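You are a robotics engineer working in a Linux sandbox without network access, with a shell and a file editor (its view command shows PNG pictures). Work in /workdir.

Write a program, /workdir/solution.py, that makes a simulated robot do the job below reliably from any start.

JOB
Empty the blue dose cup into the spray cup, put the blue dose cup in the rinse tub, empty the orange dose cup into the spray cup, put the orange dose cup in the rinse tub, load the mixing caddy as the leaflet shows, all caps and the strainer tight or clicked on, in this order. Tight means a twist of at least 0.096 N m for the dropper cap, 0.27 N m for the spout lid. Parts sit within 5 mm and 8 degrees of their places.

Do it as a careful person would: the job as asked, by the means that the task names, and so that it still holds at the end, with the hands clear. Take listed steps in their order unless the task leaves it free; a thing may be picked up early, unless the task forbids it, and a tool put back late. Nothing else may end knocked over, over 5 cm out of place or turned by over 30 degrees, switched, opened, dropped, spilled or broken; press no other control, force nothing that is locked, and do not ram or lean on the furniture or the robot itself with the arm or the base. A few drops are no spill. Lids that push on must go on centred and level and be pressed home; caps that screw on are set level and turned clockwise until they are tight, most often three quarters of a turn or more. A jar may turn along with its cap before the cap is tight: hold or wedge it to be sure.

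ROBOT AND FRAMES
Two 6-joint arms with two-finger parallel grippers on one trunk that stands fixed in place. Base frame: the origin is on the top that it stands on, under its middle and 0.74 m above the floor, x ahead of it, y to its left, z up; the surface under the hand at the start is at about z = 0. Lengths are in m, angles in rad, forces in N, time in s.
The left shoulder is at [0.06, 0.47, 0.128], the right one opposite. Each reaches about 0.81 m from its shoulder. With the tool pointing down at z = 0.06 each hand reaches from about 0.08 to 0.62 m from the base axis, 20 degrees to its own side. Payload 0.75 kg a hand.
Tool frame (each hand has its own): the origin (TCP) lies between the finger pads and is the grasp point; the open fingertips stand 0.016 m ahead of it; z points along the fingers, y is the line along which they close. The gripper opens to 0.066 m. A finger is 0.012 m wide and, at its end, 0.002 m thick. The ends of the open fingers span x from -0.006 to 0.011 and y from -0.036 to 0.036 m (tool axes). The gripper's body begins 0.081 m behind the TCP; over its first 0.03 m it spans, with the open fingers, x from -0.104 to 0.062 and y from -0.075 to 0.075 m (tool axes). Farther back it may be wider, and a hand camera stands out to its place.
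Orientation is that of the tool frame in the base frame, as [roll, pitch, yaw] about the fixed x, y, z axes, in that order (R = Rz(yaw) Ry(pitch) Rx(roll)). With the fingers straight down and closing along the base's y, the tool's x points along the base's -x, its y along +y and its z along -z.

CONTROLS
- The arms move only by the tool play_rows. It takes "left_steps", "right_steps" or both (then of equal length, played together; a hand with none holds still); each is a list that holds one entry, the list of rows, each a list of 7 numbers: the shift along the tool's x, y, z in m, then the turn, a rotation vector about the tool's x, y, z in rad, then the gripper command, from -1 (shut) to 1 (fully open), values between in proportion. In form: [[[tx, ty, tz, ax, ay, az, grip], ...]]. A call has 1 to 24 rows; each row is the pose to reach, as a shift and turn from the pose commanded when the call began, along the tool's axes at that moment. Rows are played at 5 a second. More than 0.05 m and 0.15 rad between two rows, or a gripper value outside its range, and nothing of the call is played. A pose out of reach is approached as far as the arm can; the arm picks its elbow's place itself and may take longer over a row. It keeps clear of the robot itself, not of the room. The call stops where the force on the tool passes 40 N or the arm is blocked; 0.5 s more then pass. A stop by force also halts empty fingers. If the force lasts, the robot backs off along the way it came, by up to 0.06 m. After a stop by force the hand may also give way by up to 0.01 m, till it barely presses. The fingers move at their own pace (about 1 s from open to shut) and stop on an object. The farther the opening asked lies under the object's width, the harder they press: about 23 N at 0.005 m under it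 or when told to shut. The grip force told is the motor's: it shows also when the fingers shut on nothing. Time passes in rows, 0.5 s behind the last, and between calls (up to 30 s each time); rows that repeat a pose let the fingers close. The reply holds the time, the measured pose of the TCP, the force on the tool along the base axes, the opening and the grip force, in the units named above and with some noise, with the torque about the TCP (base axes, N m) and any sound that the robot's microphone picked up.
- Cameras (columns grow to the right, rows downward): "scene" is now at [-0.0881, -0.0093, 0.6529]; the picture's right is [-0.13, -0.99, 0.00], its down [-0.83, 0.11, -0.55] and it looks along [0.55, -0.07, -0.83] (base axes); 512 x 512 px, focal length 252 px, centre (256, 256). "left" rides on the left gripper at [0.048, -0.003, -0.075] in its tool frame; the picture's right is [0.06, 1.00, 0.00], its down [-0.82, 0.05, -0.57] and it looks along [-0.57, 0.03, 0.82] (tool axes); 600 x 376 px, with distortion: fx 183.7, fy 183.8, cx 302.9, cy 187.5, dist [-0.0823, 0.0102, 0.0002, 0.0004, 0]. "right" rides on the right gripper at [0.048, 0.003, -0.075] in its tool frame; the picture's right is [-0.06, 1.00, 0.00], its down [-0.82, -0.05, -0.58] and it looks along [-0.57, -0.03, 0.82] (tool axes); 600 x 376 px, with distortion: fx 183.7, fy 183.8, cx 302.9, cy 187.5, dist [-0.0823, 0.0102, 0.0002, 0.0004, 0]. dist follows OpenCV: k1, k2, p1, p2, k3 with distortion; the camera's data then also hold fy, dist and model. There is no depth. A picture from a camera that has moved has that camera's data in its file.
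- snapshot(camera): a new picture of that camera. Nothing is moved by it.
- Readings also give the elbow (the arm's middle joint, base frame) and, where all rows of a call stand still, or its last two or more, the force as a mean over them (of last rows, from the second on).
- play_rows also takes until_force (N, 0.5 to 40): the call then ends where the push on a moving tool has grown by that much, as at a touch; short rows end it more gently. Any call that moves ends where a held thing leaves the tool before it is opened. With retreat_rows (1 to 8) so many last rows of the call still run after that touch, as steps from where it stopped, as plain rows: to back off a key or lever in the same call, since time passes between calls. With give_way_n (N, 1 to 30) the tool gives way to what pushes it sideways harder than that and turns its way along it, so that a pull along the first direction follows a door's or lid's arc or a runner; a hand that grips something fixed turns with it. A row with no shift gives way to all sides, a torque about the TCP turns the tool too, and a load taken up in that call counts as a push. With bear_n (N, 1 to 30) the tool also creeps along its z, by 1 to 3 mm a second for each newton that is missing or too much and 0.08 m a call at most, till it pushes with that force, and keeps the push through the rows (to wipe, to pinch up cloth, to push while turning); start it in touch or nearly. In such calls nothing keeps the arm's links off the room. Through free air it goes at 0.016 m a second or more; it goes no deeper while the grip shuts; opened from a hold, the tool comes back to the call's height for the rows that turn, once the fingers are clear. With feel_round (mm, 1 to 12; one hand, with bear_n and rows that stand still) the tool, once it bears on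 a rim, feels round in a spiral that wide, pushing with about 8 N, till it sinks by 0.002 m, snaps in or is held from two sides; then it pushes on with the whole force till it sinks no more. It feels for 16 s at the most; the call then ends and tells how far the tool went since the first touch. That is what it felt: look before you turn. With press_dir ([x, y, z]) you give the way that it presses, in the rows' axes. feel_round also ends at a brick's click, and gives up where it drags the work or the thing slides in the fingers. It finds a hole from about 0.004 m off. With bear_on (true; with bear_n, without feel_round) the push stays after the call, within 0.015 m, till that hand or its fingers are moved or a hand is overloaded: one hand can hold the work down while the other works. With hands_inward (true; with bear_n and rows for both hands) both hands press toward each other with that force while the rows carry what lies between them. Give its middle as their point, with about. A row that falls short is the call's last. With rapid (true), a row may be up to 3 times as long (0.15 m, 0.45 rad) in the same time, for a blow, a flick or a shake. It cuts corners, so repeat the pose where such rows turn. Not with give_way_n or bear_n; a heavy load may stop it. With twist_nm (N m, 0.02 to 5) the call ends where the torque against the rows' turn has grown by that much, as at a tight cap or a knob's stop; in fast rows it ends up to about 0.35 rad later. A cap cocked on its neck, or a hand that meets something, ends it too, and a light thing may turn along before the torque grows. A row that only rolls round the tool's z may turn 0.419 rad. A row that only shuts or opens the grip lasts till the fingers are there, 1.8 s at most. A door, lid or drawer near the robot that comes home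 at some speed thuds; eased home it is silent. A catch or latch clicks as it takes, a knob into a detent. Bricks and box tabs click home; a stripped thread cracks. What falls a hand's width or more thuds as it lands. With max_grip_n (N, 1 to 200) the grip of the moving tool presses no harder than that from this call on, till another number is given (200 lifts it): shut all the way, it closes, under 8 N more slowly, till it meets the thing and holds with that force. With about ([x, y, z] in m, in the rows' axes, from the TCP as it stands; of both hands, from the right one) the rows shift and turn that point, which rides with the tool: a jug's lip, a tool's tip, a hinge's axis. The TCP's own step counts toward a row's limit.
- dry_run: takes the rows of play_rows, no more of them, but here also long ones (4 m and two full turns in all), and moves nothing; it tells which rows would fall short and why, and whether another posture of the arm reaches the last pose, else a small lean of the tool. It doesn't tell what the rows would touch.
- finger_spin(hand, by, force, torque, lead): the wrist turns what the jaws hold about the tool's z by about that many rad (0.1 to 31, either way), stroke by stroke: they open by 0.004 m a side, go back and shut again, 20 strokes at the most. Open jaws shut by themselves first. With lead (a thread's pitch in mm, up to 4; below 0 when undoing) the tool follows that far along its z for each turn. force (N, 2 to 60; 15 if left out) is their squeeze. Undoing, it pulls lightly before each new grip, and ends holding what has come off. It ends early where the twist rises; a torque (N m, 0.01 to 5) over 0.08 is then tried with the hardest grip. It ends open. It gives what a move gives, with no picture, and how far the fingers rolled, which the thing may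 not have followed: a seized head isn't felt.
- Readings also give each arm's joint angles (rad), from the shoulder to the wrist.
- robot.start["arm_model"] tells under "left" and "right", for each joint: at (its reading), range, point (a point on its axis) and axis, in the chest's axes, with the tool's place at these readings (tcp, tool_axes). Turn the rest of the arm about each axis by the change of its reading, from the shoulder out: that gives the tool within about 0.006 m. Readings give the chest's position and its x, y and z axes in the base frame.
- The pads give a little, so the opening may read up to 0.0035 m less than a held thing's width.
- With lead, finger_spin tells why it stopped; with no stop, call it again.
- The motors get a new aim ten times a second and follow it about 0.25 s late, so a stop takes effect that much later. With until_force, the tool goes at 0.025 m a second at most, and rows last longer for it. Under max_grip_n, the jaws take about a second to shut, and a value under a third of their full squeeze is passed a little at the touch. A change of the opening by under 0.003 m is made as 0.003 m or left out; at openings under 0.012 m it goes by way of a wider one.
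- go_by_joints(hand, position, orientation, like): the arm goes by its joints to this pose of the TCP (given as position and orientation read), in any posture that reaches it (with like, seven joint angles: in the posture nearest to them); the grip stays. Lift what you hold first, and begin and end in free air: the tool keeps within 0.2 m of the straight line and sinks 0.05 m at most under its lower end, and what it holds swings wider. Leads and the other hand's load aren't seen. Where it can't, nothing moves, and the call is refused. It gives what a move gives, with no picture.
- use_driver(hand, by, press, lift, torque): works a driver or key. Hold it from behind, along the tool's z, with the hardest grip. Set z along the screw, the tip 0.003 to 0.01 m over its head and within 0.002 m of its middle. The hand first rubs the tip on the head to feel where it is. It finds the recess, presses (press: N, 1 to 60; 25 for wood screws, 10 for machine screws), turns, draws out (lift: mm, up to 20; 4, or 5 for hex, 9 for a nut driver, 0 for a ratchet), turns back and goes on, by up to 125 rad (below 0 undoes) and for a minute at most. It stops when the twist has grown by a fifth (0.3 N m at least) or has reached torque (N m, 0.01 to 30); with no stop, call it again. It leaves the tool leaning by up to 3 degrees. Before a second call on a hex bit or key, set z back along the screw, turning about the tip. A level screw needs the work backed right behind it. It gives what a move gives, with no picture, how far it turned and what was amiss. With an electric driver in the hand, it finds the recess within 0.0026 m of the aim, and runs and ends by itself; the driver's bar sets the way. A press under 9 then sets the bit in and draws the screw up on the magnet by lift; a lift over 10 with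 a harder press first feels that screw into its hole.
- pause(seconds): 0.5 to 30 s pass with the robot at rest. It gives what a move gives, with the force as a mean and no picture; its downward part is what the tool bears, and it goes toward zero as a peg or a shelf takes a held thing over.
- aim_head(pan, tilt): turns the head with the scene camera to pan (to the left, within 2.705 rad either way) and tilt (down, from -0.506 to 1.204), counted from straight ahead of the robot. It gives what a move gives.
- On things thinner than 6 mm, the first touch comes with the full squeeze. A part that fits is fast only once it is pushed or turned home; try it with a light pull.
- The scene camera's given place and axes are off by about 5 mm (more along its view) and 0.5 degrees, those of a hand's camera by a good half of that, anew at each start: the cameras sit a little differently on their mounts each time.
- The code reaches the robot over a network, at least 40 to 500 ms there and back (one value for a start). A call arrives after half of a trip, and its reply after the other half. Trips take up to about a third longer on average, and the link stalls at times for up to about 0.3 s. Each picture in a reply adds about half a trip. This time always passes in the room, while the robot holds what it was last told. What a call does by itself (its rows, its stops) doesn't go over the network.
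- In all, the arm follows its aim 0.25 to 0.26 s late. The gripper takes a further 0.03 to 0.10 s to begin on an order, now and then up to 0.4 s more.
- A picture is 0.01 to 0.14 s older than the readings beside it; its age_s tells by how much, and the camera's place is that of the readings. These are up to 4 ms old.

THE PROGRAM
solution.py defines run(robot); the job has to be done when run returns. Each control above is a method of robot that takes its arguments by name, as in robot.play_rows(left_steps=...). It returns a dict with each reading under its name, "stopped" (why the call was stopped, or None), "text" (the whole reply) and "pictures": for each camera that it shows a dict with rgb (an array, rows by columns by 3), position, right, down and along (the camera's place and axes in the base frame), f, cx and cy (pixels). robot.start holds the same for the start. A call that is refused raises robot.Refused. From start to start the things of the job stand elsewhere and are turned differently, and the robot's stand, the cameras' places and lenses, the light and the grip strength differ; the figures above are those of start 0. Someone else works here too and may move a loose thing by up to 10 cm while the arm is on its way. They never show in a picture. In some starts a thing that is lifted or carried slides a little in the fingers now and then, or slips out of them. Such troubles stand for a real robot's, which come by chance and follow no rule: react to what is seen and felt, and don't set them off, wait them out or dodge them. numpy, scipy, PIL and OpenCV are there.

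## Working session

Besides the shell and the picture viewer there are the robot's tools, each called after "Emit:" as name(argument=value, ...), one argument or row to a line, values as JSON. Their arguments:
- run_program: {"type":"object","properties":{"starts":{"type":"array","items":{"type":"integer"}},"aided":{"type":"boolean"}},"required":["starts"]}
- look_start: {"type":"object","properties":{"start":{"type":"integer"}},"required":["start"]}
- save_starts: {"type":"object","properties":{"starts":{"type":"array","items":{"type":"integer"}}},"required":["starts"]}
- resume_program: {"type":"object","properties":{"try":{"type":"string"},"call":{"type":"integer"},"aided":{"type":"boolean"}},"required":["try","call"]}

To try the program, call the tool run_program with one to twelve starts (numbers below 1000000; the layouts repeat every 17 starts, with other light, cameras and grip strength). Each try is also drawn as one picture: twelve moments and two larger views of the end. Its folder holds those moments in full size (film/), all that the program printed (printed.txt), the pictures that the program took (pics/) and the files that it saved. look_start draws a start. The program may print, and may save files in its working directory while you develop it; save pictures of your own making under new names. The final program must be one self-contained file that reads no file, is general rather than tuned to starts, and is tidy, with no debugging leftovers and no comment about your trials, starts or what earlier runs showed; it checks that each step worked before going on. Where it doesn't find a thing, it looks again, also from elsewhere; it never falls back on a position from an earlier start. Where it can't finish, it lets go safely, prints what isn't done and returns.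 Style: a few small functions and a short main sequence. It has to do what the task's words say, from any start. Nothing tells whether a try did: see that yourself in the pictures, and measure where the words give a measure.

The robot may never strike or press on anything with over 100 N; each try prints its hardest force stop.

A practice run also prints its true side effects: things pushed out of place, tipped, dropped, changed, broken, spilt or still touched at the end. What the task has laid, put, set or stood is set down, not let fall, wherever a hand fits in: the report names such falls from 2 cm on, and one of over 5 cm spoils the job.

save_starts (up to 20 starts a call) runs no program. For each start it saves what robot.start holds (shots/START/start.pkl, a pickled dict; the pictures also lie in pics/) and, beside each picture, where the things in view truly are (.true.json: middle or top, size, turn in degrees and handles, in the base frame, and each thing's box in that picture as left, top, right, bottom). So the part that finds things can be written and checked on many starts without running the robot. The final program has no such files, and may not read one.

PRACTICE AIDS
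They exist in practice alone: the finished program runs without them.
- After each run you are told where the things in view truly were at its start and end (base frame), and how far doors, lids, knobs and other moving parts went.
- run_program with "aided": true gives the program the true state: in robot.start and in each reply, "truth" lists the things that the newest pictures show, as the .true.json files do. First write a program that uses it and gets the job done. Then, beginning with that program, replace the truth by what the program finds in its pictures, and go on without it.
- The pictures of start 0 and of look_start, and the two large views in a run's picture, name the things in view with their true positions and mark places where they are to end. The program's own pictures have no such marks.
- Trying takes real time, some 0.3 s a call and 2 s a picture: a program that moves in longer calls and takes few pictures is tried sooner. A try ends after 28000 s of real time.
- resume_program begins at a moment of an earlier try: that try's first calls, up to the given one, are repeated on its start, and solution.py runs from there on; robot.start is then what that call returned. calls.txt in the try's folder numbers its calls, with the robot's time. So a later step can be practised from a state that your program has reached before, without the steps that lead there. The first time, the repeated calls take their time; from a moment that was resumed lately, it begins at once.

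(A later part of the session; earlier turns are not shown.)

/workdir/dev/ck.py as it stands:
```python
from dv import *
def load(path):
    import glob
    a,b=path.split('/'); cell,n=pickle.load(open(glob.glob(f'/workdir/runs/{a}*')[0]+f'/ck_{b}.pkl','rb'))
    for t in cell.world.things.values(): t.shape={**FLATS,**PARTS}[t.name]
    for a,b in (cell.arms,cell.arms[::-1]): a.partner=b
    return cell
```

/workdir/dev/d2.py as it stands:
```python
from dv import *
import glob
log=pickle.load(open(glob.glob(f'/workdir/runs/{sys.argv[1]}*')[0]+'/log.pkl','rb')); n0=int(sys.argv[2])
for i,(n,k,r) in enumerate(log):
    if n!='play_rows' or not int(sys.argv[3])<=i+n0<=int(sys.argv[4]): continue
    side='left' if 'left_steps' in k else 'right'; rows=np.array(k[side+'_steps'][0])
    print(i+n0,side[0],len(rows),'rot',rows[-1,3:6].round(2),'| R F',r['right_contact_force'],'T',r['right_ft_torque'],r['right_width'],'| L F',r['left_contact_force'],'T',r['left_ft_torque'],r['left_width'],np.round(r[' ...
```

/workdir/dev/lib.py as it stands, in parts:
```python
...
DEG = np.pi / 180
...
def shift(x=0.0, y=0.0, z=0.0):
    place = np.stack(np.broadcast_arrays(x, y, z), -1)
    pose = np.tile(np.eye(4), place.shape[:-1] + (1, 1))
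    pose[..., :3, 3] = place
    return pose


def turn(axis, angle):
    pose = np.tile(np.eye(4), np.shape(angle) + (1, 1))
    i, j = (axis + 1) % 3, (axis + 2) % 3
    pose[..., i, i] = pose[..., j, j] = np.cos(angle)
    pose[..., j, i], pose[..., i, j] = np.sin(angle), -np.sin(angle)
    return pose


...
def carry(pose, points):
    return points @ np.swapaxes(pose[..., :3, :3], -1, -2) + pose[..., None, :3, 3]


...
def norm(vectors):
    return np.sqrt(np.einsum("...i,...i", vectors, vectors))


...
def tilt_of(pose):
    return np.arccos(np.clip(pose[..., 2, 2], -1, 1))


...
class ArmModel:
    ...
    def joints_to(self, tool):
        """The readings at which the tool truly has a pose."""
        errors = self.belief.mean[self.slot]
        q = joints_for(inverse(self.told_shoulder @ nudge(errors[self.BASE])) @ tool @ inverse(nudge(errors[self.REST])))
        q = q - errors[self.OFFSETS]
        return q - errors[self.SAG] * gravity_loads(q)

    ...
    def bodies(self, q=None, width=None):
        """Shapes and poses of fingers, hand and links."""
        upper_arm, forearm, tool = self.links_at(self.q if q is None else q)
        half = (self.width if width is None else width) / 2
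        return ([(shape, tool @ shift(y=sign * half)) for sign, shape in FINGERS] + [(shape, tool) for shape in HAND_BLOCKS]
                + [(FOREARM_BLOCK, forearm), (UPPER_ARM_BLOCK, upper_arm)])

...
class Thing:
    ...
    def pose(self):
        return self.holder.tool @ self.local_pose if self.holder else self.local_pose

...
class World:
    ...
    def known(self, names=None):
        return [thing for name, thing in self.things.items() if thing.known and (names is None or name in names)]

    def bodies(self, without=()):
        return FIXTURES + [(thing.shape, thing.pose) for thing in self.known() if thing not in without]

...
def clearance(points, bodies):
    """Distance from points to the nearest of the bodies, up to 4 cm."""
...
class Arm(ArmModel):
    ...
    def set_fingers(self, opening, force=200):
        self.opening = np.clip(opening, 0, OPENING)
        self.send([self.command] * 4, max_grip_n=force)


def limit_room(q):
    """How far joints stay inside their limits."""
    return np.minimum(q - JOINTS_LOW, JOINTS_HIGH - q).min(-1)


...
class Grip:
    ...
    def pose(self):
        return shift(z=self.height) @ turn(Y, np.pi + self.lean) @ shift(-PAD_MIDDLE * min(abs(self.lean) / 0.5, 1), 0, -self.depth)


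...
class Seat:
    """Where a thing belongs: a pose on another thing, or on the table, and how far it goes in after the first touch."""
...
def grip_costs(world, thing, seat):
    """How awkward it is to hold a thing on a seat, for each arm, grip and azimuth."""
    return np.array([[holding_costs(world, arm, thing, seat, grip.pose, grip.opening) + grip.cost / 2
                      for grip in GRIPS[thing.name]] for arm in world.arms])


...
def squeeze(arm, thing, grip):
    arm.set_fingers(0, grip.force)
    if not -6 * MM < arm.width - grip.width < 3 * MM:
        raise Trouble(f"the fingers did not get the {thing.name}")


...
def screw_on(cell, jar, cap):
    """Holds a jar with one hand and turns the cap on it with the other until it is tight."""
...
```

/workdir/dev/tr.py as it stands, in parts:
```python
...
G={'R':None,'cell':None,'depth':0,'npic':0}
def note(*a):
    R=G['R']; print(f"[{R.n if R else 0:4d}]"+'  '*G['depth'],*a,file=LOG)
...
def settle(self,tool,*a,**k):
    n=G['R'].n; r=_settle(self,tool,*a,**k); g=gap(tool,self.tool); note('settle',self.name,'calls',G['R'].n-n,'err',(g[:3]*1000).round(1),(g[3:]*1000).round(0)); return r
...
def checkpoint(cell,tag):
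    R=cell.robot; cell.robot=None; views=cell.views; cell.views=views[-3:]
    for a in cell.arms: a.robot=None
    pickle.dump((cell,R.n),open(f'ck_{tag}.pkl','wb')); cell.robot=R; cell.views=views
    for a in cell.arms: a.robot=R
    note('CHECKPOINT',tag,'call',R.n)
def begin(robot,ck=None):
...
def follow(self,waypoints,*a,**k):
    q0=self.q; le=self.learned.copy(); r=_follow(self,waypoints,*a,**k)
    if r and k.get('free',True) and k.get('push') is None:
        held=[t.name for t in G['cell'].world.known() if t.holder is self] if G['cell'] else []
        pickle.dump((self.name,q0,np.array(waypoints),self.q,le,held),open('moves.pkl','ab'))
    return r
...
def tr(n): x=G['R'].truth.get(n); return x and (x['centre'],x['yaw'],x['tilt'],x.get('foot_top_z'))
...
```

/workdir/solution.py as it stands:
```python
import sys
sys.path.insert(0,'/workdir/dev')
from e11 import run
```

```bash
cd /workdir/runs/031_start0; cut -c1-260 out.txt | grep -E "stroke|STOP|TEXT|TROUB|CHECK"; cd ../../dev; python3 d2.py 031 118 178 204 | cut -c1-200
```

```text
[ 144]   stroke 7 grip(h7,l-10) torque -0.002 cap z 84.9 ([0.299, -0.103, 0.102], -140.0, 0, [0.085, 0.119]) ([0.299, -0.103, 0.051], 102.0, 0, [0.01, 0.092])
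[ 151]   stroke 7 grip(h7,l-10) torque 0.067 cap z 84.9 ([0.299, -0.103, 0.102], 161.0, 0, [0.085, 0.119]) ([0.299, -0.103, 0.051], 102.0, 0, [0.01, 0.093])
[ 158]   stroke 7 grip(h7,l-10) torque 0.025 cap z 84.8 ([0.299, -0.103, 0.1], 101.0, 0, [0.083, 0.117]) ([0.299, -0.103, 0.051], 102.0, 0, [0.009, 0.092])
[ 165]   stroke 7 grip(h7,l-10) torque 0.03 cap z 83.6 ([0.299, -0.103, 0.1], 41.0, 1, [0.083, 0.118]) ([0.298, -0.103, 0.051], 102.0, 1, [0.01, 0.093])
[ 172]   stroke 7 grip(h7,l-10) torque 0.009 cap z 83.4 ([0.299, -0.102, 0.099], -18.0, 1, [0.081, 0.116]) ([0.299, -0.103, 0.051], 103.0, 1, [0.009, 0.092])
[ 177]   STOPPED stopped in row 18 (right hand): the torque grew by the amount asked; the commanded pose is now the measured one
[ 177]   TEXT stopped in row 18 (right hand): the torque grew by the amount asked; the commanded pose is now the measured one
[ 179]   stroke 7 grip(h7,l-10) torque 0.36 cap z 82.1 ([0.299, -0.103, 0.099], -73.0, 0, [0.082, 0.116]) ([0.299, -0.103, 0.051], 102.0, 0, [0.01, 0.093])
[ 187]   STOPPED stopped in row 3 (right hand): the torque grew by the amount asked; the commanded pose is now the measured one
[ 187]   TEXT stopped in row 3 (right hand): the torque grew by the amount asked; the commanded pose is now the measured one
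[ 189]   stroke 7 grip(h7,l-10) torque 0.36 cap z 82.3 ([0.299, -0.103, 0.099], -73.0, 0, [0.082, 0.116]) ([0.299, -0.103, 0.052], 103.0, 0, [0.011, 0.093])
[ 202] CHECKPOINT lid call 202
[ 202]     TROUBLE neither hand can take the strainer anywhere
178 r 4 rot [ 0.03 -0.   -0.01] | R F [6.1, 6.6, 0.3] T [-0.31, 0.3, -0.05] 0.0576 | L F [-0.1, 3.2, 0.2] T [0.01, -0.02, -0.09] 0.0509 [ 0.2911 -0.1036  0.0567]
179 r 4 rot [0. 0. 0.] | R F [3.6, 2.6, -2.9] T [0.07, 0.05, -0.06] 0.066 | L F [0.4, 2.1, -0.8] T [0.07, -0.11, 0.01] 0.0509 [ 0.291  -0.1034  0.0563]
181 r 17 rot [-0.16 -0.01 -0.93] | R F [0.1, -1.2, -1.7] T [0.1, 0.02, -0.01] 0.066 | L F [-0.7, 2.1, -0.4] T [0.0, -0.09, 0.02] 0.0509 [ 0.291  -0.1035  0.0562]
182 r 4 rot [-0. -0.  0.] | R F [2.1, 3.6, -0.8] T [0.16, -0.17, -0.04] 0.066 | L F [-0.4, 2.1, 0.0] T [0.03, -0.08, 0.04] 0.0509 [ 0.2909 -0.1036  0.0561]
183 r 4 rot [-0. -0.  0.] | R F [0.2, -1.4, -3.0] T [0.22, -0.09, 0.03] 0.066 | L F [2.3, 1.5, -0.7] T [0.02, -0.08, 0.03] 0.0509 [ 0.2909 -0.1036  0.0561]
184 r 4 rot [-0. -0.  0.] | R F [-2.6, -4.4, -3.6] T [0.19, -0.06, -0.01] 0.066 | L F [0.2, 0.9, -0.9] T [0.02, -0.08, 0.0] 0.0509 [ 0.2909 -0.1036  0.056 ]
185 r 4 rot [-0. -0.  0.] | R F [-0.7, -1.5, -3.6] T [0.1, -0.09, 0.01] 0.066 | L F [0.4, 0.5, -0.5] T [0.0, -0.05, 0.03] 0.0509 [ 0.2908 -0.1036  0.056 ]
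186 r 4 rot [0. 0. 0.] | R F [-0.8, -2.7, -1.0] T [0.19, -0.06, -0.02] 0.0578 | L F [0.8, 1.0, 1.0] T [-0.05, 0.1, -0.12] 0.0509 [ 0.291  -0.1036  0.0561]
187 r 21 rot [0.18 0.   1.03] | R F [-4.7, -6.1, 0.1] T [0.24, -0.08, -0.3] 0.0576 | L F [-1.0, 0.5, -0.9] T [0.12, -0.18, 0.34] 0.0509 [ 0.2911 -0.104   0.0567]
188 r 4 rot [0.01 0.01 0.01] | R F [-2.9, -3.6, -1.0] T [0.05, -0.04, -0.31] 0.0576 | L F [-0.1, -2.3, 1.4] T [0.07, 0.1, 0.2] 0.0506 [ 0.2913 -0.104   0.0569]
189 r 4 rot [0. 0. 0.] | R F [-2.6, -3.6, -3.8] T [0.15, -0.02, -0.07] 0.066 | L F [-0.9, -2.9, -1.2] T [0.07, -0.15, 0.1] 0.0506 [ 0.2913 -0.1038  0.0565]
191 r 19 rot [0.11 0.01 0.64] | R F [-1.7, -2.4, -3.6] T [0.06, -0.13, -0.02] 0.066 | L F [-0.2, 1.2, -0.4] T [0.03, -0.01, 0.13] 0.0506 [ 0.2913 -0.1031  0.0552]
192 r 4 rot [-0.   -0.   -0.01] | R F [-0.6, -1.7, -1.8] T [-0.07, 0.04, 0.01] 0.066 | L F [1.0, 1.1, -0.4] T [0.0, 0.01, 0.11] 0.0506 [ 0.2913 -0.1031  0.0552]
193 r 4 rot [0. 0. 0.] | R F [-1.9, -1.9, -2.9] T [-0.02, -0.01, 0.01] 0.066 | L F [0.4, 1.6, -0.5] T [0.01, -0.03, 0.1] 0.0506 [ 0.2912 -0.1031  0.0551]
194 r 11 rot [ 0.  0. -0.] | R F [-2.2, -2.3, -2.0] T [-0.05, -0.07, -0.02] 0.066 | L F [-0.2, 1.5, -0.1] T [-0.04, -0.03, 0.08] 0.0506 [ 0.2914 -0.1032  0.0551]
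195 r 24 rot [0.26 0.03 2.38] | R F [7.8, 1.4, 5.6] T [0.08, -0.18, 0.06] 0.066 | L F [0.0, -0.4, -0.7] T [0.0, -0.01, 0.1] 0.0506 [ 0.2913 -0.1033  0.0549]
196 r 6 rot [ 0.02 -0.    0.3 ] | R F [2.2, -1.4, 1.2] T [0.05, 0.02, 0.05] 0.066 | L F [-0.3, 0.9, -0.6] T [-0.04, -0.03, 0.06] 0.0506 [ 0.2913 -0.1033  0.0549]
197 l 4 rot [-0.   -0.   -0.01] | R F [2.7, -1.2, 1.7] T [0.06, 0.02, 0.09] 0.066 | L F [-1.2, 10.8, -0.4] T [-0.01, 0.09, -0.11] 0.0506 [ 0.2914 -0.1034  0.0551]
198 l 4 rot [0. 0. 0.] | R F [2.0, -0.8, 1.4] T [0.03, 0.03, 0.0] 0.066 | L F [-2.0, 9.1, 0.7] T [0.03, -0.19, 0.12] 0.0658 [ 0.2919 -0.1031  0.0564]
199 l 11 rot [-0.01  0.    0.  ] | R F [3.4, -1.0, 1.4] T [0.07, -0.02, 0.03] 0.066 | L F [-0.2, -0.8, -1.5] T [-0.01, -0.13, 0.01] 0.0658 [ 0.2583 -0.091   0.0684]
200 l 24 rot [-0.7   0.55 -0.04] | R F [2.6, -0.2, 0.0] T [0.03, 0.0, 0.04] 0.066 | L F [7.2, -9.7, 2.3] T [-0.1, -0.1, -0.15] 0.0658 [0.4405 0.2371 0.2453]
201 l 24 rot [0.27 0.63 0.1 ] | R F [1.7, -1.2, 0.3] T [0.04, 0.0, 0.03] 0.066 | L F [7.8, -2.8, 6.4] T [0.03, -0.22, 0.02] 0.0658 [0.3038 0.4609 0.3229]
202 l 7 rot [0.1  0.01 0.06] | R F [1.7, -0.2, 0.9] T [0.04, 0.04, 0.03] 0.066 | L F [-0.1, -1.1, -2.0] T [0.01, -0.09, 0.05] 0.0658 [0.2689 0.4687 0.3363]
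```

```bash
cd /workdir/dev; export OMP_NUM_THREADS=1; cat > e12.py <<'EOF'
from tr import *
_s=lib.stroke; C=[0]
def stroke(cell,cap,twist,start):
    C[0]+=1
    if C[0]<6: return _s(cell,cap,twist,start)
    arm,grip=twist.arm,twist.grip
    arm.go(arm.joints_to(cap.pose@twist.poses[start::-1]),0.03); arm.settle(cap.pose@twist.poses[0],1.5*MM); squeeze(arm,cap,grip)
    for a in ([15,25,30,35,40,44,48,52,56,60] if C[0]==6 else np.arange(2,34,2)):
        arm.follow([arm.joints_to(cap.pose@turn(Z,-a*DEG)@twist.poses[0])],.025,free=False)
        l,c=tr(cap.name),tr('spray cup')
        note(a,'lag',round((arm.command-arm.q)[5]*10,3),'Tz',arm.reply[arm.name+'_ft_torque'][2],arm.reply[arm.partner.name+'_ft_torque'][2],'rel',(l[1]-c[1])%360,l,c,arm.partner.width)
    arm.follow([arm.q],free=False); arm.set_fingers(grip.opening)
    return 1
lib.stroke=stroke
@guarded
def run(robot):
    cell=begin(robot,'029_start0/ck_lid_set.pkl'); w=cell.world
    G['jar']='spray cup'; cup,lid=w['spray cup'],w['spout lid']
    screw_on(cell,cup,lid); checkpoint(cell,'lid')
EOF
sed -i 's/from [a-z][0-9]* import run/from e12 import run/' ../solution.py; python3 d2.py 031 118 173 178 | cut -c1-200
```

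```text
174 r 16 rot [-0.18 -0.01 -1.03] | R F [3.5, 4.6, 0.1] T [-0.08, 0.11, 0.0] 0.066 | L F [0.4, -0.2, -0.6] T [0.02, 0.05, 0.06] 0.0509 [ 0.2904 -0.1031  0.0556]
175 r 4 rot [-0. -0.  0.] | R F [2.0, 3.1, -1.0] T [-0.17, 0.11, 0.03] 0.066 | L F [-0.5, 0.8, -0.7] T [0.01, 0.02, 0.09] 0.0509 [ 0.2903 -0.1032  0.0556]
176 r 4 rot [0. 0. 0.] | R F [2.2, 3.8, -0.1] T [-0.2, 0.14, 0.04] 0.0576 | L F [-0.1, 0.9, -0.5] T [-0.05, 0.1, 0.01] 0.0509 [ 0.2904 -0.1032  0.0557]
177 r 21 rot [0.18 0.01 1.03] | R F [-3.3, -2.7, -0.5] T [0.19, -0.18, -0.22] 0.0576 | L F [-0.9, 3.3, 0.5] T [0.05, -0.09, 0.15] 0.0509 [ 0.2903 -0.1038  0.0564]
178 r 4 rot [ 0.03 -0.   -0.01] | R F [6.1, 6.6, 0.3] T [-0.31, 0.3, -0.05] 0.0576 | L F [-0.1, 3.2, 0.2] T [0.01, -0.02, -0.09] 0.0509 [ 0.2911 -0.1036  0.0567]
```

Emit:
resume_program(
  try="029_start0",
  call=118,
  aided=true,
)

```text
start 0: the program ran to its end; ended at 497 s after 112 calls; force stops 0; side effects: none; picture: runs/032_start0/film.png
truly, at the start (base frame, m): blue dose cup middle [0.354, 0.075, 0.03], turned -21.0 degrees; spray cup middle [0.48, 0.043, 0.045], turned 119.0 degrees; rinse tub inside top [0.322, 0.349, 0.004], turned -71.0 degrees; orange dose cup middle [0.566, 0.284, 0.022], turned -128.0 degrees; mixing caddy middle [0.336, -0.1, 0.016], turned -90.0 degrees; reducer dropper middle [0.458, -0.338, 0.082], turned 135.0 degrees; gloss dropper middle [0.333, -0.378, 0.067], turned -90.0 degrees; paint dropper middle [0.266, -0.489, 0.049], turned -98.0 degrees; dropper cap middle [0.509, -0.433, 0.01], turned 20.0 degrees; dropper cap middle [0.245, -0.295, 0.018], turned 90.0 degrees; dropper cap middle [0.475, -0.137, 0.01], turned -108.0 degrees; spout lid middle [0.194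, 0.203, 0.022], turned -176.0 degrees; paint strainer middle [0.234, -0.04, 0.007], turned -22.0 degrees; dust cap middle [0.565, 0.18, 0.014], turned -24.0 degrees; cup board middle [0.336, 0.15, 0.004], turned -90.0 degrees; polishing cloth middle [0.338, -0.624, 0.017], its own corners [[0.346, -0.633, 0.001], [0.391, -0.539, 0.001], [0.364, -0.552, 0.034], [0.264, -0.756, 0.001]], 26% lying open
truly, at the end (base frame, m): blue dose cup middle [0.354, 0.075, 0.03], turned -21.0 degrees; spray cup middle [0.296, -0.103, 0.049], turned 77.0 degrees; rinse tub inside top [0.322, 0.349, 0.004], turned -71.0 degrees; orange dose cup middle [0.566, 0.284, 0.022], turned -128.0 degrees; mixing caddy middle [0.335, -0.102, 0.016], turned -90.0 degrees; reducer dropper middle [0.458, -0.338, 0.082], turned 135.0 degrees; gloss dropper middle [0.333, -0.378, 0.067], turned -90.0 degrees; paint dropper middle [0.266, -0.489, 0.049], turned -98.0 degrees; dropper cap middle [0.509, -0.433, 0.01], turned 20.0 degrees; dropper cap middle [0.245, -0.295, 0.018], turned 90.0 degrees; dropper cap middle [0.475, -0.137, 0.01], turned -108.0 degrees; spout lid middle [0.296, -0.103, 0.097], turned -105.0 degrees; paint strainer middle [0.234, -0.04, 0.007], turned -22.0 degrees; dust cap middle [0.565, 0.18, 0.014], turned -24.0 degrees; rinse tub middle [0.322, 0.349, 0.011], turned -71.0 degrees; bottle board middle [0.336, -0.34, 0.004], turned -90.0 degrees
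real 191 cpu 19 calls 230
```

```bash
cd /workdir/runs/032_start0; cut -c1-260 out.txt | grep -E "stroke|STOP|TEXT|TROUB|CHECK|lag"
```

```text
[ 149]   stroke 7 grip(h7,l-10) torque 0.044 cap z 84.9 ([0.298, -0.103, 0.101], -140.0, 0, [0.084, 0.118]) ([0.298, -0.103, 0.05], 102.0, 0, [0.009, 0.091])
[ 156]   stroke 7 grip(h7,l-10) torque -0.008 cap z 84.3 ([0.299, -0.103, 0.101], 160.0, 1, [0.083, 0.118]) ([0.299, -0.103, 0.051], 102.0, 1, [0.009, 0.092])
[ 163]   stroke 7 grip(h7,l-10) torque 0.055 cap z 84.2 ([0.299, -0.103, 0.1], 101.0, 1, [0.083, 0.117]) ([0.299, -0.103, 0.05], 102.0, 1, [0.009, 0.092])
[ 171]   stroke 7 grip(h7,l-10) torque 0.023 cap z 83.2 ([0.299, -0.103, 0.099], 41.0, 1, [0.081, 0.116]) ([0.298, -0.103, 0.05], 102.0, 1, [0.008, 0.091])
[ 178]   stroke 7 grip(h7,l-10) torque 0.064 cap z 82.1 ([0.299, -0.103, 0.098], -19.0, 1, [0.081, 0.116]) ([0.298, -0.103, 0.05], 102.0, 1, [0.009, 0.092])
[ 183]   15 lag 0.074 Tz 0.09 -0.04 rel 223.0 ([0.3, -0.103, 0.098], -34.0, 1, [0.08, 0.116]) ([0.299, -0.103, 0.05], 103.0, 1, [0.008, 0.092]) 0.0509
[ 184]   25 lag 0.056 Tz 0.11 0.1 rel 213.0 ([0.3, -0.103, 0.098], -44.0, 1, [0.08, 0.116]) ([0.299, -0.103, 0.05], 103.0, 1, [0.008, 0.092]) 0.0509
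[ 185]   30 lag 0.013 Tz -0.03 0.03 rel 208.0 ([0.3, -0.103, 0.098], -49.0, 1, [0.08, 0.116]) ([0.299, -0.103, 0.05], 103.0, 1, [0.008, 0.092]) 0.0509
[ 186]   35 lag 0.103 Tz 0.07 0.03 rel 203.0 ([0.3, -0.103, 0.098], -54.0, 1, [0.08, 0.116]) ([0.299, -0.103, 0.05], 103.0, 1, [0.008, 0.092]) 0.0509
[ 187]   40 lag 0.15 Tz 0.17 -0.1 rel 199.0 ([0.3, -0.103, 0.098], -58.0, 1, [0.08, 0.116]) ([0.299, -0.103, 0.05], 103.0, 1, [0.008, 0.092]) 0.0509
[ 188]   44 lag 0.169 Tz 0.25 -0.08 rel 195.0 ([0.3, -0.103, 0.098], -62.0, 1, [0.08, 0.115]) ([0.299, -0.103, 0.05], 103.0, 1, [0.009, 0.092]) 0.0509
[ 189]   48 lag 0.245 Tz 0.33 -0.24 rel 192.0 ([0.3, -0.103, 0.098], -65.0, 1, [0.08, 0.115]) ([0.299, -0.103, 0.05], 103.0, 1, [0.008, 0.091]) 0.0509
[ 190]   52 lag 0.316 Tz 0.51 -0.2 rel 188.0 ([0.3, -0.103, 0.098], -69.0, 1, [0.08, 0.115]) ([0.299, -0.103, 0.05], 103.0, 1, [0.008, 0.092]) 0.0509
[ 191]   56 lag 0.345 Tz 0.48 -0.32 rel 185.0 ([0.3, -0.103, 0.098], -73.0, 1, [0.08, 0.115]) ([0.299, -0.103, 0.05], 102.0, 1, [0.008, 0.092]) 0.0509
[ 192]   60 lag 0.323 Tz 0.47 -0.32 rel 182.0 ([0.299, -0.103, 0.098], -77.0, 1, [0.08, 0.116]) ([0.298, -0.103, 0.05], 101.0, 1, [0.008, 0.092]) 0.0511
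[ 200]   2 lag 0.284 Tz 0.5 -0.37 rel 182.0 ([0.298, -0.103, 0.097], -77.0, 1, [0.079, 0.115]) ([0.297, -0.103, 0.05], 101.0, 1, [0.008, 0.091]) 0.0511
[ 201]   4 lag 0.317 Tz 0.47 -0.29 rel 180.0 ([0.298, -0.103, 0.097], -79.0, 1, [0.079, 0.115]) ([0.297, -0.104, 0.05], 101.0, 1, [0.008, 0.091]) 0.0511
[ 202]   6 lag 0.303 Tz 0.48 -0.36 rel 179.0 ([0.298, -0.103, 0.097], -81.0, 1, [0.079, 0.115]) ([0.298, -0.103, 0.05], 100.0, 1, [0.008, 0.091]) 0.0511
[ 203]   8 lag 0.333 Tz 0.58 -0.54 rel 178.0 ([0.298, -0.103, 0.097], -82.0, 1, [0.079, 0.115]) ([0.297, -0.103, 0.05], 100.0, 1, [0.008, 0.091]) 0.0511
[ 204]   10 lag 0.4 Tz 0.55 -0.42 rel 178.0 ([0.298, -0.103, 0.098], -84.0, 1, [0.08, 0.115]) ([0.297, -0.103, 0.05], 98.0, 1, [0.008, 0.092]) 0.0514
[ 205]   12 lag 0.401 Tz 0.58 -0.47 rel 178.0 ([0.298, -0.102, 0.098], -86.0, 1, [0.08, 0.115]) ([0.297, -0.103, 0.05], 96.0, 1, [0.009, 0.092]) 0.0514
[ 206]   14 lag 0.203 Tz 0.27 -0.21 rel 178.0 ([0.297, -0.102, 0.098], -89.0, 1, [0.08, 0.116]) ([0.296, -0.102, 0.05], 93.0, 1, [0.009, 0.092]) 0.0509
[ 207]   16 lag 0.249 Tz 0.35 -0.2 rel 178.0 ([0.297, -0.102, 0.098], -91.0, 1, [0.08, 0.116]) ([0.296, -0.102, 0.05], 91.0, 1, [0.009, 0.092]) 0.0506
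[ 208]   18 lag 0.199 Tz 0.18 -0.17 rel 178.0 ([0.297, -0.101, 0.098], -93.0, 1, [0.08, 0.115]) ([0.296, -0.102, 0.05], 89.0, 1, [0.009, 0.092]) 0.0504
[ 209]   20 lag 0.2 Tz 0.34 -0.21 rel 178.0 ([0.297, -0.101, 0.097], -95.0, 1, [0.079, 0.115]) ([0.296, -0.102, 0.05], 87.0, 1, [0.008, 0.091]) 0.0504
[ 210]   22 lag 0.275 Tz 0.46 -0.35 rel 177.0 ([0.297, -0.102, 0.097], -97.0, 1, [0.079, 0.115]) ([0.297, -0.102, 0.049], 86.0, 1, [0.008, 0.091]) 0.0504
[ 211]   24 lag 0.343 Tz 0.47 -0.19 rel 177.0 ([0.297, -0.103, 0.097], -99.0, 1, [0.08, 0.115]) ([0.296, -0.103, 0.05], 84.0, 1, [0.008, 0.091]) 0.0504
[ 212]   26 lag 0.385 Tz 0.63 -0.45 rel 178.0 ([0.297, -0.103, 0.097], -100.0, 1, [0.079, 0.115]) ([0.296, -0.103, 0.05], 82.0, 1, [0.008, 0.091]) 0.0504
[ 213]   28 lag 0.441 Tz 0.53 -0.37 rel 177.0 ([0.297, -0.103, 0.097], -102.0, 1, [0.079, 0.115]) ([0.297, -0.103, 0.049], 81.0, 1, [0.008, 0.091]) 0.0504
[ 214]   30 lag 0.445 Tz 0.66 -0.53 rel 177.0 ([0.297, -0.103, 0.097], -104.0, 1, [0.079, 0.115]) ([0.296, -0.103, 0.05], 79.0, 1, [0.008, 0.091]) 0.0504
[ 215]   32 lag 0.392 Tz 0.54 -0.54 rel 178.0 ([0.297, -0.103, 0.097], -106.0, 1, [0.08, 0.115]) ([0.296, -0.103, 0.05], 76.0, 1, [0.008, 0.091]) 0.0506
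[ 230] CHECKPOINT lid call 230
```

```bash
cd /workdir/dev; export OMP_NUM_THREADS=1; cat > d3.py <<'EOF'
from dv import *
import glob
for run in sys.argv[1:]:
    log=pickle.load(open(glob.glob(f'/workdir/runs/{run}*')[0]+'/log.pkl','rb')); out=[]
    for i,(n,k,r) in enumerate(log):
        if n!='play_rows': continue
        side='left' if 'left_steps' in k else 'right'; rows=np.array(k[side+'_steps'][0])
        if rows[-1,6]>-.99 or rows[-1,5]<.02 or norm(rows[-1,:3])>.02: continue
        R=Rotation.from_euler('xyz',r[side+'_orientation']).as_matrix()
        out.append(f"{rows[-1,5]/DEG:.0f}:{np.dot(r[side+'_ft_torque'],R[:,2]):.2f}")
    print(run,' '.join(out))
EOF
python3 d3.py 022 023 024 025 026 030 031 032; grep -h stroke ../runs/02[2-6]*/out.txt | cut -c1-150
```

```text
022 
023 
024 
025 79:-0.04 69:0.02 79:-0.04 69:0.04 79:-0.03 69:-0.01 79:-0.14 69:-0.30 79:-0.35 69:-0.35
026 74:-0.08 38:-0.02 75:-0.06 38:-0.02 74:-0.11 38:-0.09 75:-0.10 38:-0.05 75:-0.28 38:-0.09 75:-0.17 38:-0.26 75:-0.30 38:-0.33
030 59:-0.07 59:-0.06 59:-0.08 59:-0.06 59:-0.06 59:-0.30 59:-0.44 59:-0.75 59:-0.27
031 59:-0.07 59:-0.13 59:-0.05 59:-0.09 59:-0.08 59:0.17 59:0.25
032 59:-0.06 59:-0.07 59:-0.07 59:-0.07 59:-0.12 15:-0.10 10:-0.10 5:-0.04 5:-0.06 5:-0.19 4:-0.25 4:-0.36 4:-0.47 4:-0.49 4:-0.47 2:-0.45 2:-0.49 2:-0.52 2:-0.53 2:-0.57 2:-0.57 2:-0.31 2:-0.34 2:-0.18 2:-0.28 2:-0.39 2:-0.46 2:-0.60 2:-0.55 2:-0.66 2:-0.54
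[ 327]   stroke 16 grip(h12,l-10) torque -0.007 cap z 146.3 ([0.375, -0.019, 0.153], -89.0, 0, [0.144, 0.163]) ([0.375, -0.019, 0.082], -178.0, 0, [0.
[ 337]   stroke 16 grip(h12,l-10) torque -0.021 cap z 144.6 ([0.375, -0.02, 0.152], 121.0, 0, [0.143, 0.162]) ([0.375, -0.02, 0.082], -178.0, 0, [0.00
[ 346]   stroke 16 grip(h12,l-10) torque -0.028 cap z 143.3 ([0.374, -0.02, 0.151], -28.0, 0, [0.141, 0.161]) ([0.374, -0.02, 0.082], -178.0, 0, [0.00
[ 356]   stroke 16 grip(h12,l-10) torque 0.286 cap z 142.1 ([0.375, -0.019, 0.15], -118.0, 1, [0.141, 0.16]) ([0.375, -0.02, 0.082], -178.0, 1, [0.008
[ 366]   stroke 16 grip(h12,l-10) torque 0.247 cap z 141.2 ([0.374, -0.019, 0.15], -119.0, 1, [0.141, 0.16]) ([0.375, -0.019, 0.082], -178.0, 1, [0.00
[ 434]   stroke 13 grip(h12,l20) torque 0.018 cap z 115.5 ([0.373, -0.105, 0.125], -15.0, 1, [0.115, 0.135]) ([0.373, -0.106, 0.069], -56.0, 1, [0.009
[ 443]   stroke 13 grip(h12,l20) torque 0.025 cap z 116.1 ([0.372, -0.105, 0.124], -135.0, 1, [0.114, 0.134]) ([0.372, -0.106, 0.069], -56.0, 1, [0.00
[ 453]   stroke 13 grip(h12,l20) torque 0.037 cap z 115.7 ([0.372, -0.106, 0.124], 104.0, 1, [0.115, 0.134]) ([0.372, -0.106, 0.07], -56.0, 1, [0.011,
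[ 462]   stroke 13 grip(h12,l20) torque 0.005 cap z 115.6 ([0.372, -0.105, 0.123], -15.0, 1, [0.113, 0.132]) ([0.372, -0.106, 0.069], -56.0, 1, [0.01,
[ 472]   stroke 13 grip(h12,l20) torque 0.112 cap z 114.3 ([0.371, -0.107, 0.123], -75.0, 1, [0.113, 0.133]) ([0.372, -0.107, 0.07], -56.0, 1, [0.01, 
[ 481]   stroke 13 grip(h12,l20) torque 0.223 cap z 114.3 ([0.37, -0.11, 0.124], -76.0, 2, [0.114, 0.134]) ([0.371, -0.108, 0.071], -57.0, 2, [0.011, 
[ 490]   stroke 13 grip(h12,l20) torque 0.237 cap z 115.0 ([0.37, -0.109, 0.124], -76.0, 2, [0.114, 0.134]) ([0.371, -0.108, 0.071], -57.0, 2, [0.011,
```

```bash
cd /workdir/dev; export OMP_NUM_THREADS=1; cat >> ck.py <<'EOF'
def why(w,arm,q,width=None,without=()):
    out=[]
    for i,(shape,pose) in enumerate(arm.bodies(q,width)[:-1]):
        p=carry(pose,shape.skin)
        for name,b in [(t.name,(t.shape,t.pose)) for t in w.known() if t not in without]+[('fix%d'%k,f) for k,f in enumerate(FIXTURES)]+[('partner%d'%k,f) for k,f in enumerate(arm.partner.bodies())]:
            out.append((round(float(1000*clearance(p,[b]).min()),1),i,name))
        out.append((round(float(1000*p[:,2].min()),1),i,'table'))
    return sorted(out)[:3]
EOF
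cat > d4.py <<'EOF'
from ck import *
cell=load('031/lid'); w=cell.world; s=w['strainer']; print(s.pose.round(4), tilt_of(s.pose)/DEG)
print(grip_costs(w,s,Seat(None,s.pose)).min(-1).round(1))
print(grip_costs(w,s,Seat(w['spout lid'],shift(z=.027),.007)).min(-1).round(1))
for g in GRIPS['strainer']:
    T=s.pose@AZIMUTHS@g.pose; i=np.argmin(T[:,2,2])
    for arm in cell.arms:
        q=arm.joints_to(T[i]); print(round(g.lean/DEG),arm.name,T[i,:3,2].round(2),limit_room(q).round(2),why(w,arm,q,g.opening,[s]))
EOF
python3 d4.py; cat lay.py | head -60
```

```text
[[ 0.0041 -0.9979  0.0651  0.2351]
 [ 0.149   0.065   0.9867 -0.0475]
 [-0.9888  0.0056  0.149   0.006 ]
 [ 0.      0.      0.      1.    ]] 81.4311264738721
[[inf inf inf inf inf inf inf inf inf]
 [inf inf inf inf inf inf inf inf inf]]
[[0.5 1.4 0.7 1.8 0.6 1.1 inf inf inf]
 [0.3 1.6 0.5 1.8 0.4 1.2 0.7 inf inf]]
45 left [-0.04 -0.59 -0.8 ] 0.24 [(-11.0, 0, 'caddy'), (0.6, 0, 'table'), (0.9, 2, 'table')]
45 right [-0.04 -0.59 -0.8 ] 0.02 [(-11.0, 0, 'caddy'), (0.7, 0, 'table'), (0.9, 2, 'table')]
-45 left [-0.04 -0.59 -0.8 ] 0.23 [(-11.0, 2, 'caddy'), (2.1, 2, 'table'), (2.3, 0, 'table')]
-45 right [-0.04 -0.59 -0.8 ] -0.02 [(-11.0, 2, 'caddy'), (2.1, 2, 'table'), (2.4, 0, 'table')]
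55 left [-0.03 -0.44 -0.9 ] 0.41 [(-9.3, 0, 'caddy'), (1.5, 0, 'table'), (1.7, 2, 'table')]
55 right [-0.03 -0.44 -0.9 ] 0.12 [(-9.3, 0, 'caddy'), (1.5, 0, 'table'), (1.7, 2, 'table')]
-55 left [-0.03 -0.44 -0.9 ] 0.4 [(-9.3, 2, 'caddy'), (2.6, 2, 'table'), (2.8, 0, 'table')]
-55 right [-0.03 -0.44 -0.9 ] 0.25 [(-9.3, 2, 'caddy'), (2.6, 2, 'table'), (2.8, 0, 'table')]
35 left [-0.05 -0.72 -0.69] 0.2 [(-14.2, 0, 'caddy'), (-0.7, 1, 'caddy'), (0.1, 0, 'table')]
35 right [-0.05 -0.72 -0.69] -0.3 [(-11.9, 0, 'caddy'), (-1.4, 1, 'caddy'), (-0.6, 0, 'table')]
-35 left [-0.05 -0.72 -0.69] 0.2 [(-14.2, 2, 'caddy'), (-3.5, 6, 'cup board'), (1.2, 3, 'caddy')]
-35 right [-0.05 -0.72 -0.69] -0.3 [(-11.4, 2, 'caddy'), (-4.0, 6, 'cup board'), (-3.6, 3, 'caddy')]
0 left [-0.07 -0.99 -0.15] 0.46 [(-82.5, 5, 'table'), (-82.5, 6, 'table'), (-15.7, 2, 'caddy')]
0 right [-0.07 -0.99 -0.15] -0.68 [(-72.8, 5, 'table'), (-72.8, 6, 'table'), (-10.0, 4, 'caddy')]
135 left [ 0.05  0.8  -0.59] -0.31 [(-14.2, 6, 'table'), (-8.6, 5, 'table'), (1.7, 0, 'table')]
135 right [ 0.05  0.8  -0.59] 0.34 [(-18.8, 4, 'spray cup'), (-14.1, 6, 'table'), (-11.6, 0, 'caddy')]
-135 left [ 0.05  0.8  -0.59] -0.32 [(-0.8, 2, 'table'), (-0.5, 0, 'table'), (1.6, 2, 'caddy')]
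-135 right [ 0.05  0.8  -0.59] 0.33 [(-18.0, 4, 'spray cup'), (-11.7, 2, 'caddy'), (-6.7, 4, 'spout lid')]
# ideal worlds from the true start files
from dv import *
def ideal(s):
    T=truths(s); w=new_world(); w.unseen_height=0
    for a in w.arms: a.q=HOME.copy()
    c=T['caddy']; cp=shift(*c['centre'][:2])@turn(Z,np.radians(c['yaw']+90)); z6=np.zeros(6)
    w['caddy'].put(cp,z6); w['leaflet'].put(pickle.load(open('/workdir/dev/leaf.pkl','rb')).get(s,cp@shift(.19)),z6)
    for n,dy in(('cup board',.25),('bottle board',-.24)):
        w[n].put(shift(*T[n]['centre'][:2])@turn(Z,np.radians(T[n]['yaw']+90)) if n in T else cp@shift(0,dy),z6)
    if 'rinse tub' in T: w['rinse tub'].put(shift(*T['rinse tub']['top'][:2])@turn(Z,np.radians(T['rinse tub']['yaw']+90)),z6)
    for n in PARTS:
        if n in T:
            t=T[n]; w[n].put(shift(*t['centre'])@turn(Z,np.radians(t['yaw']-90))@turn(Y,np.radians(t['tilt']))@shift(*-PARTS[n].middle),z6)
    return w
def hole(w,n):
    x,y,r,f=HOLES[n]; return Seat(w['caddy'],shift(x,y,f),.032-f)
```

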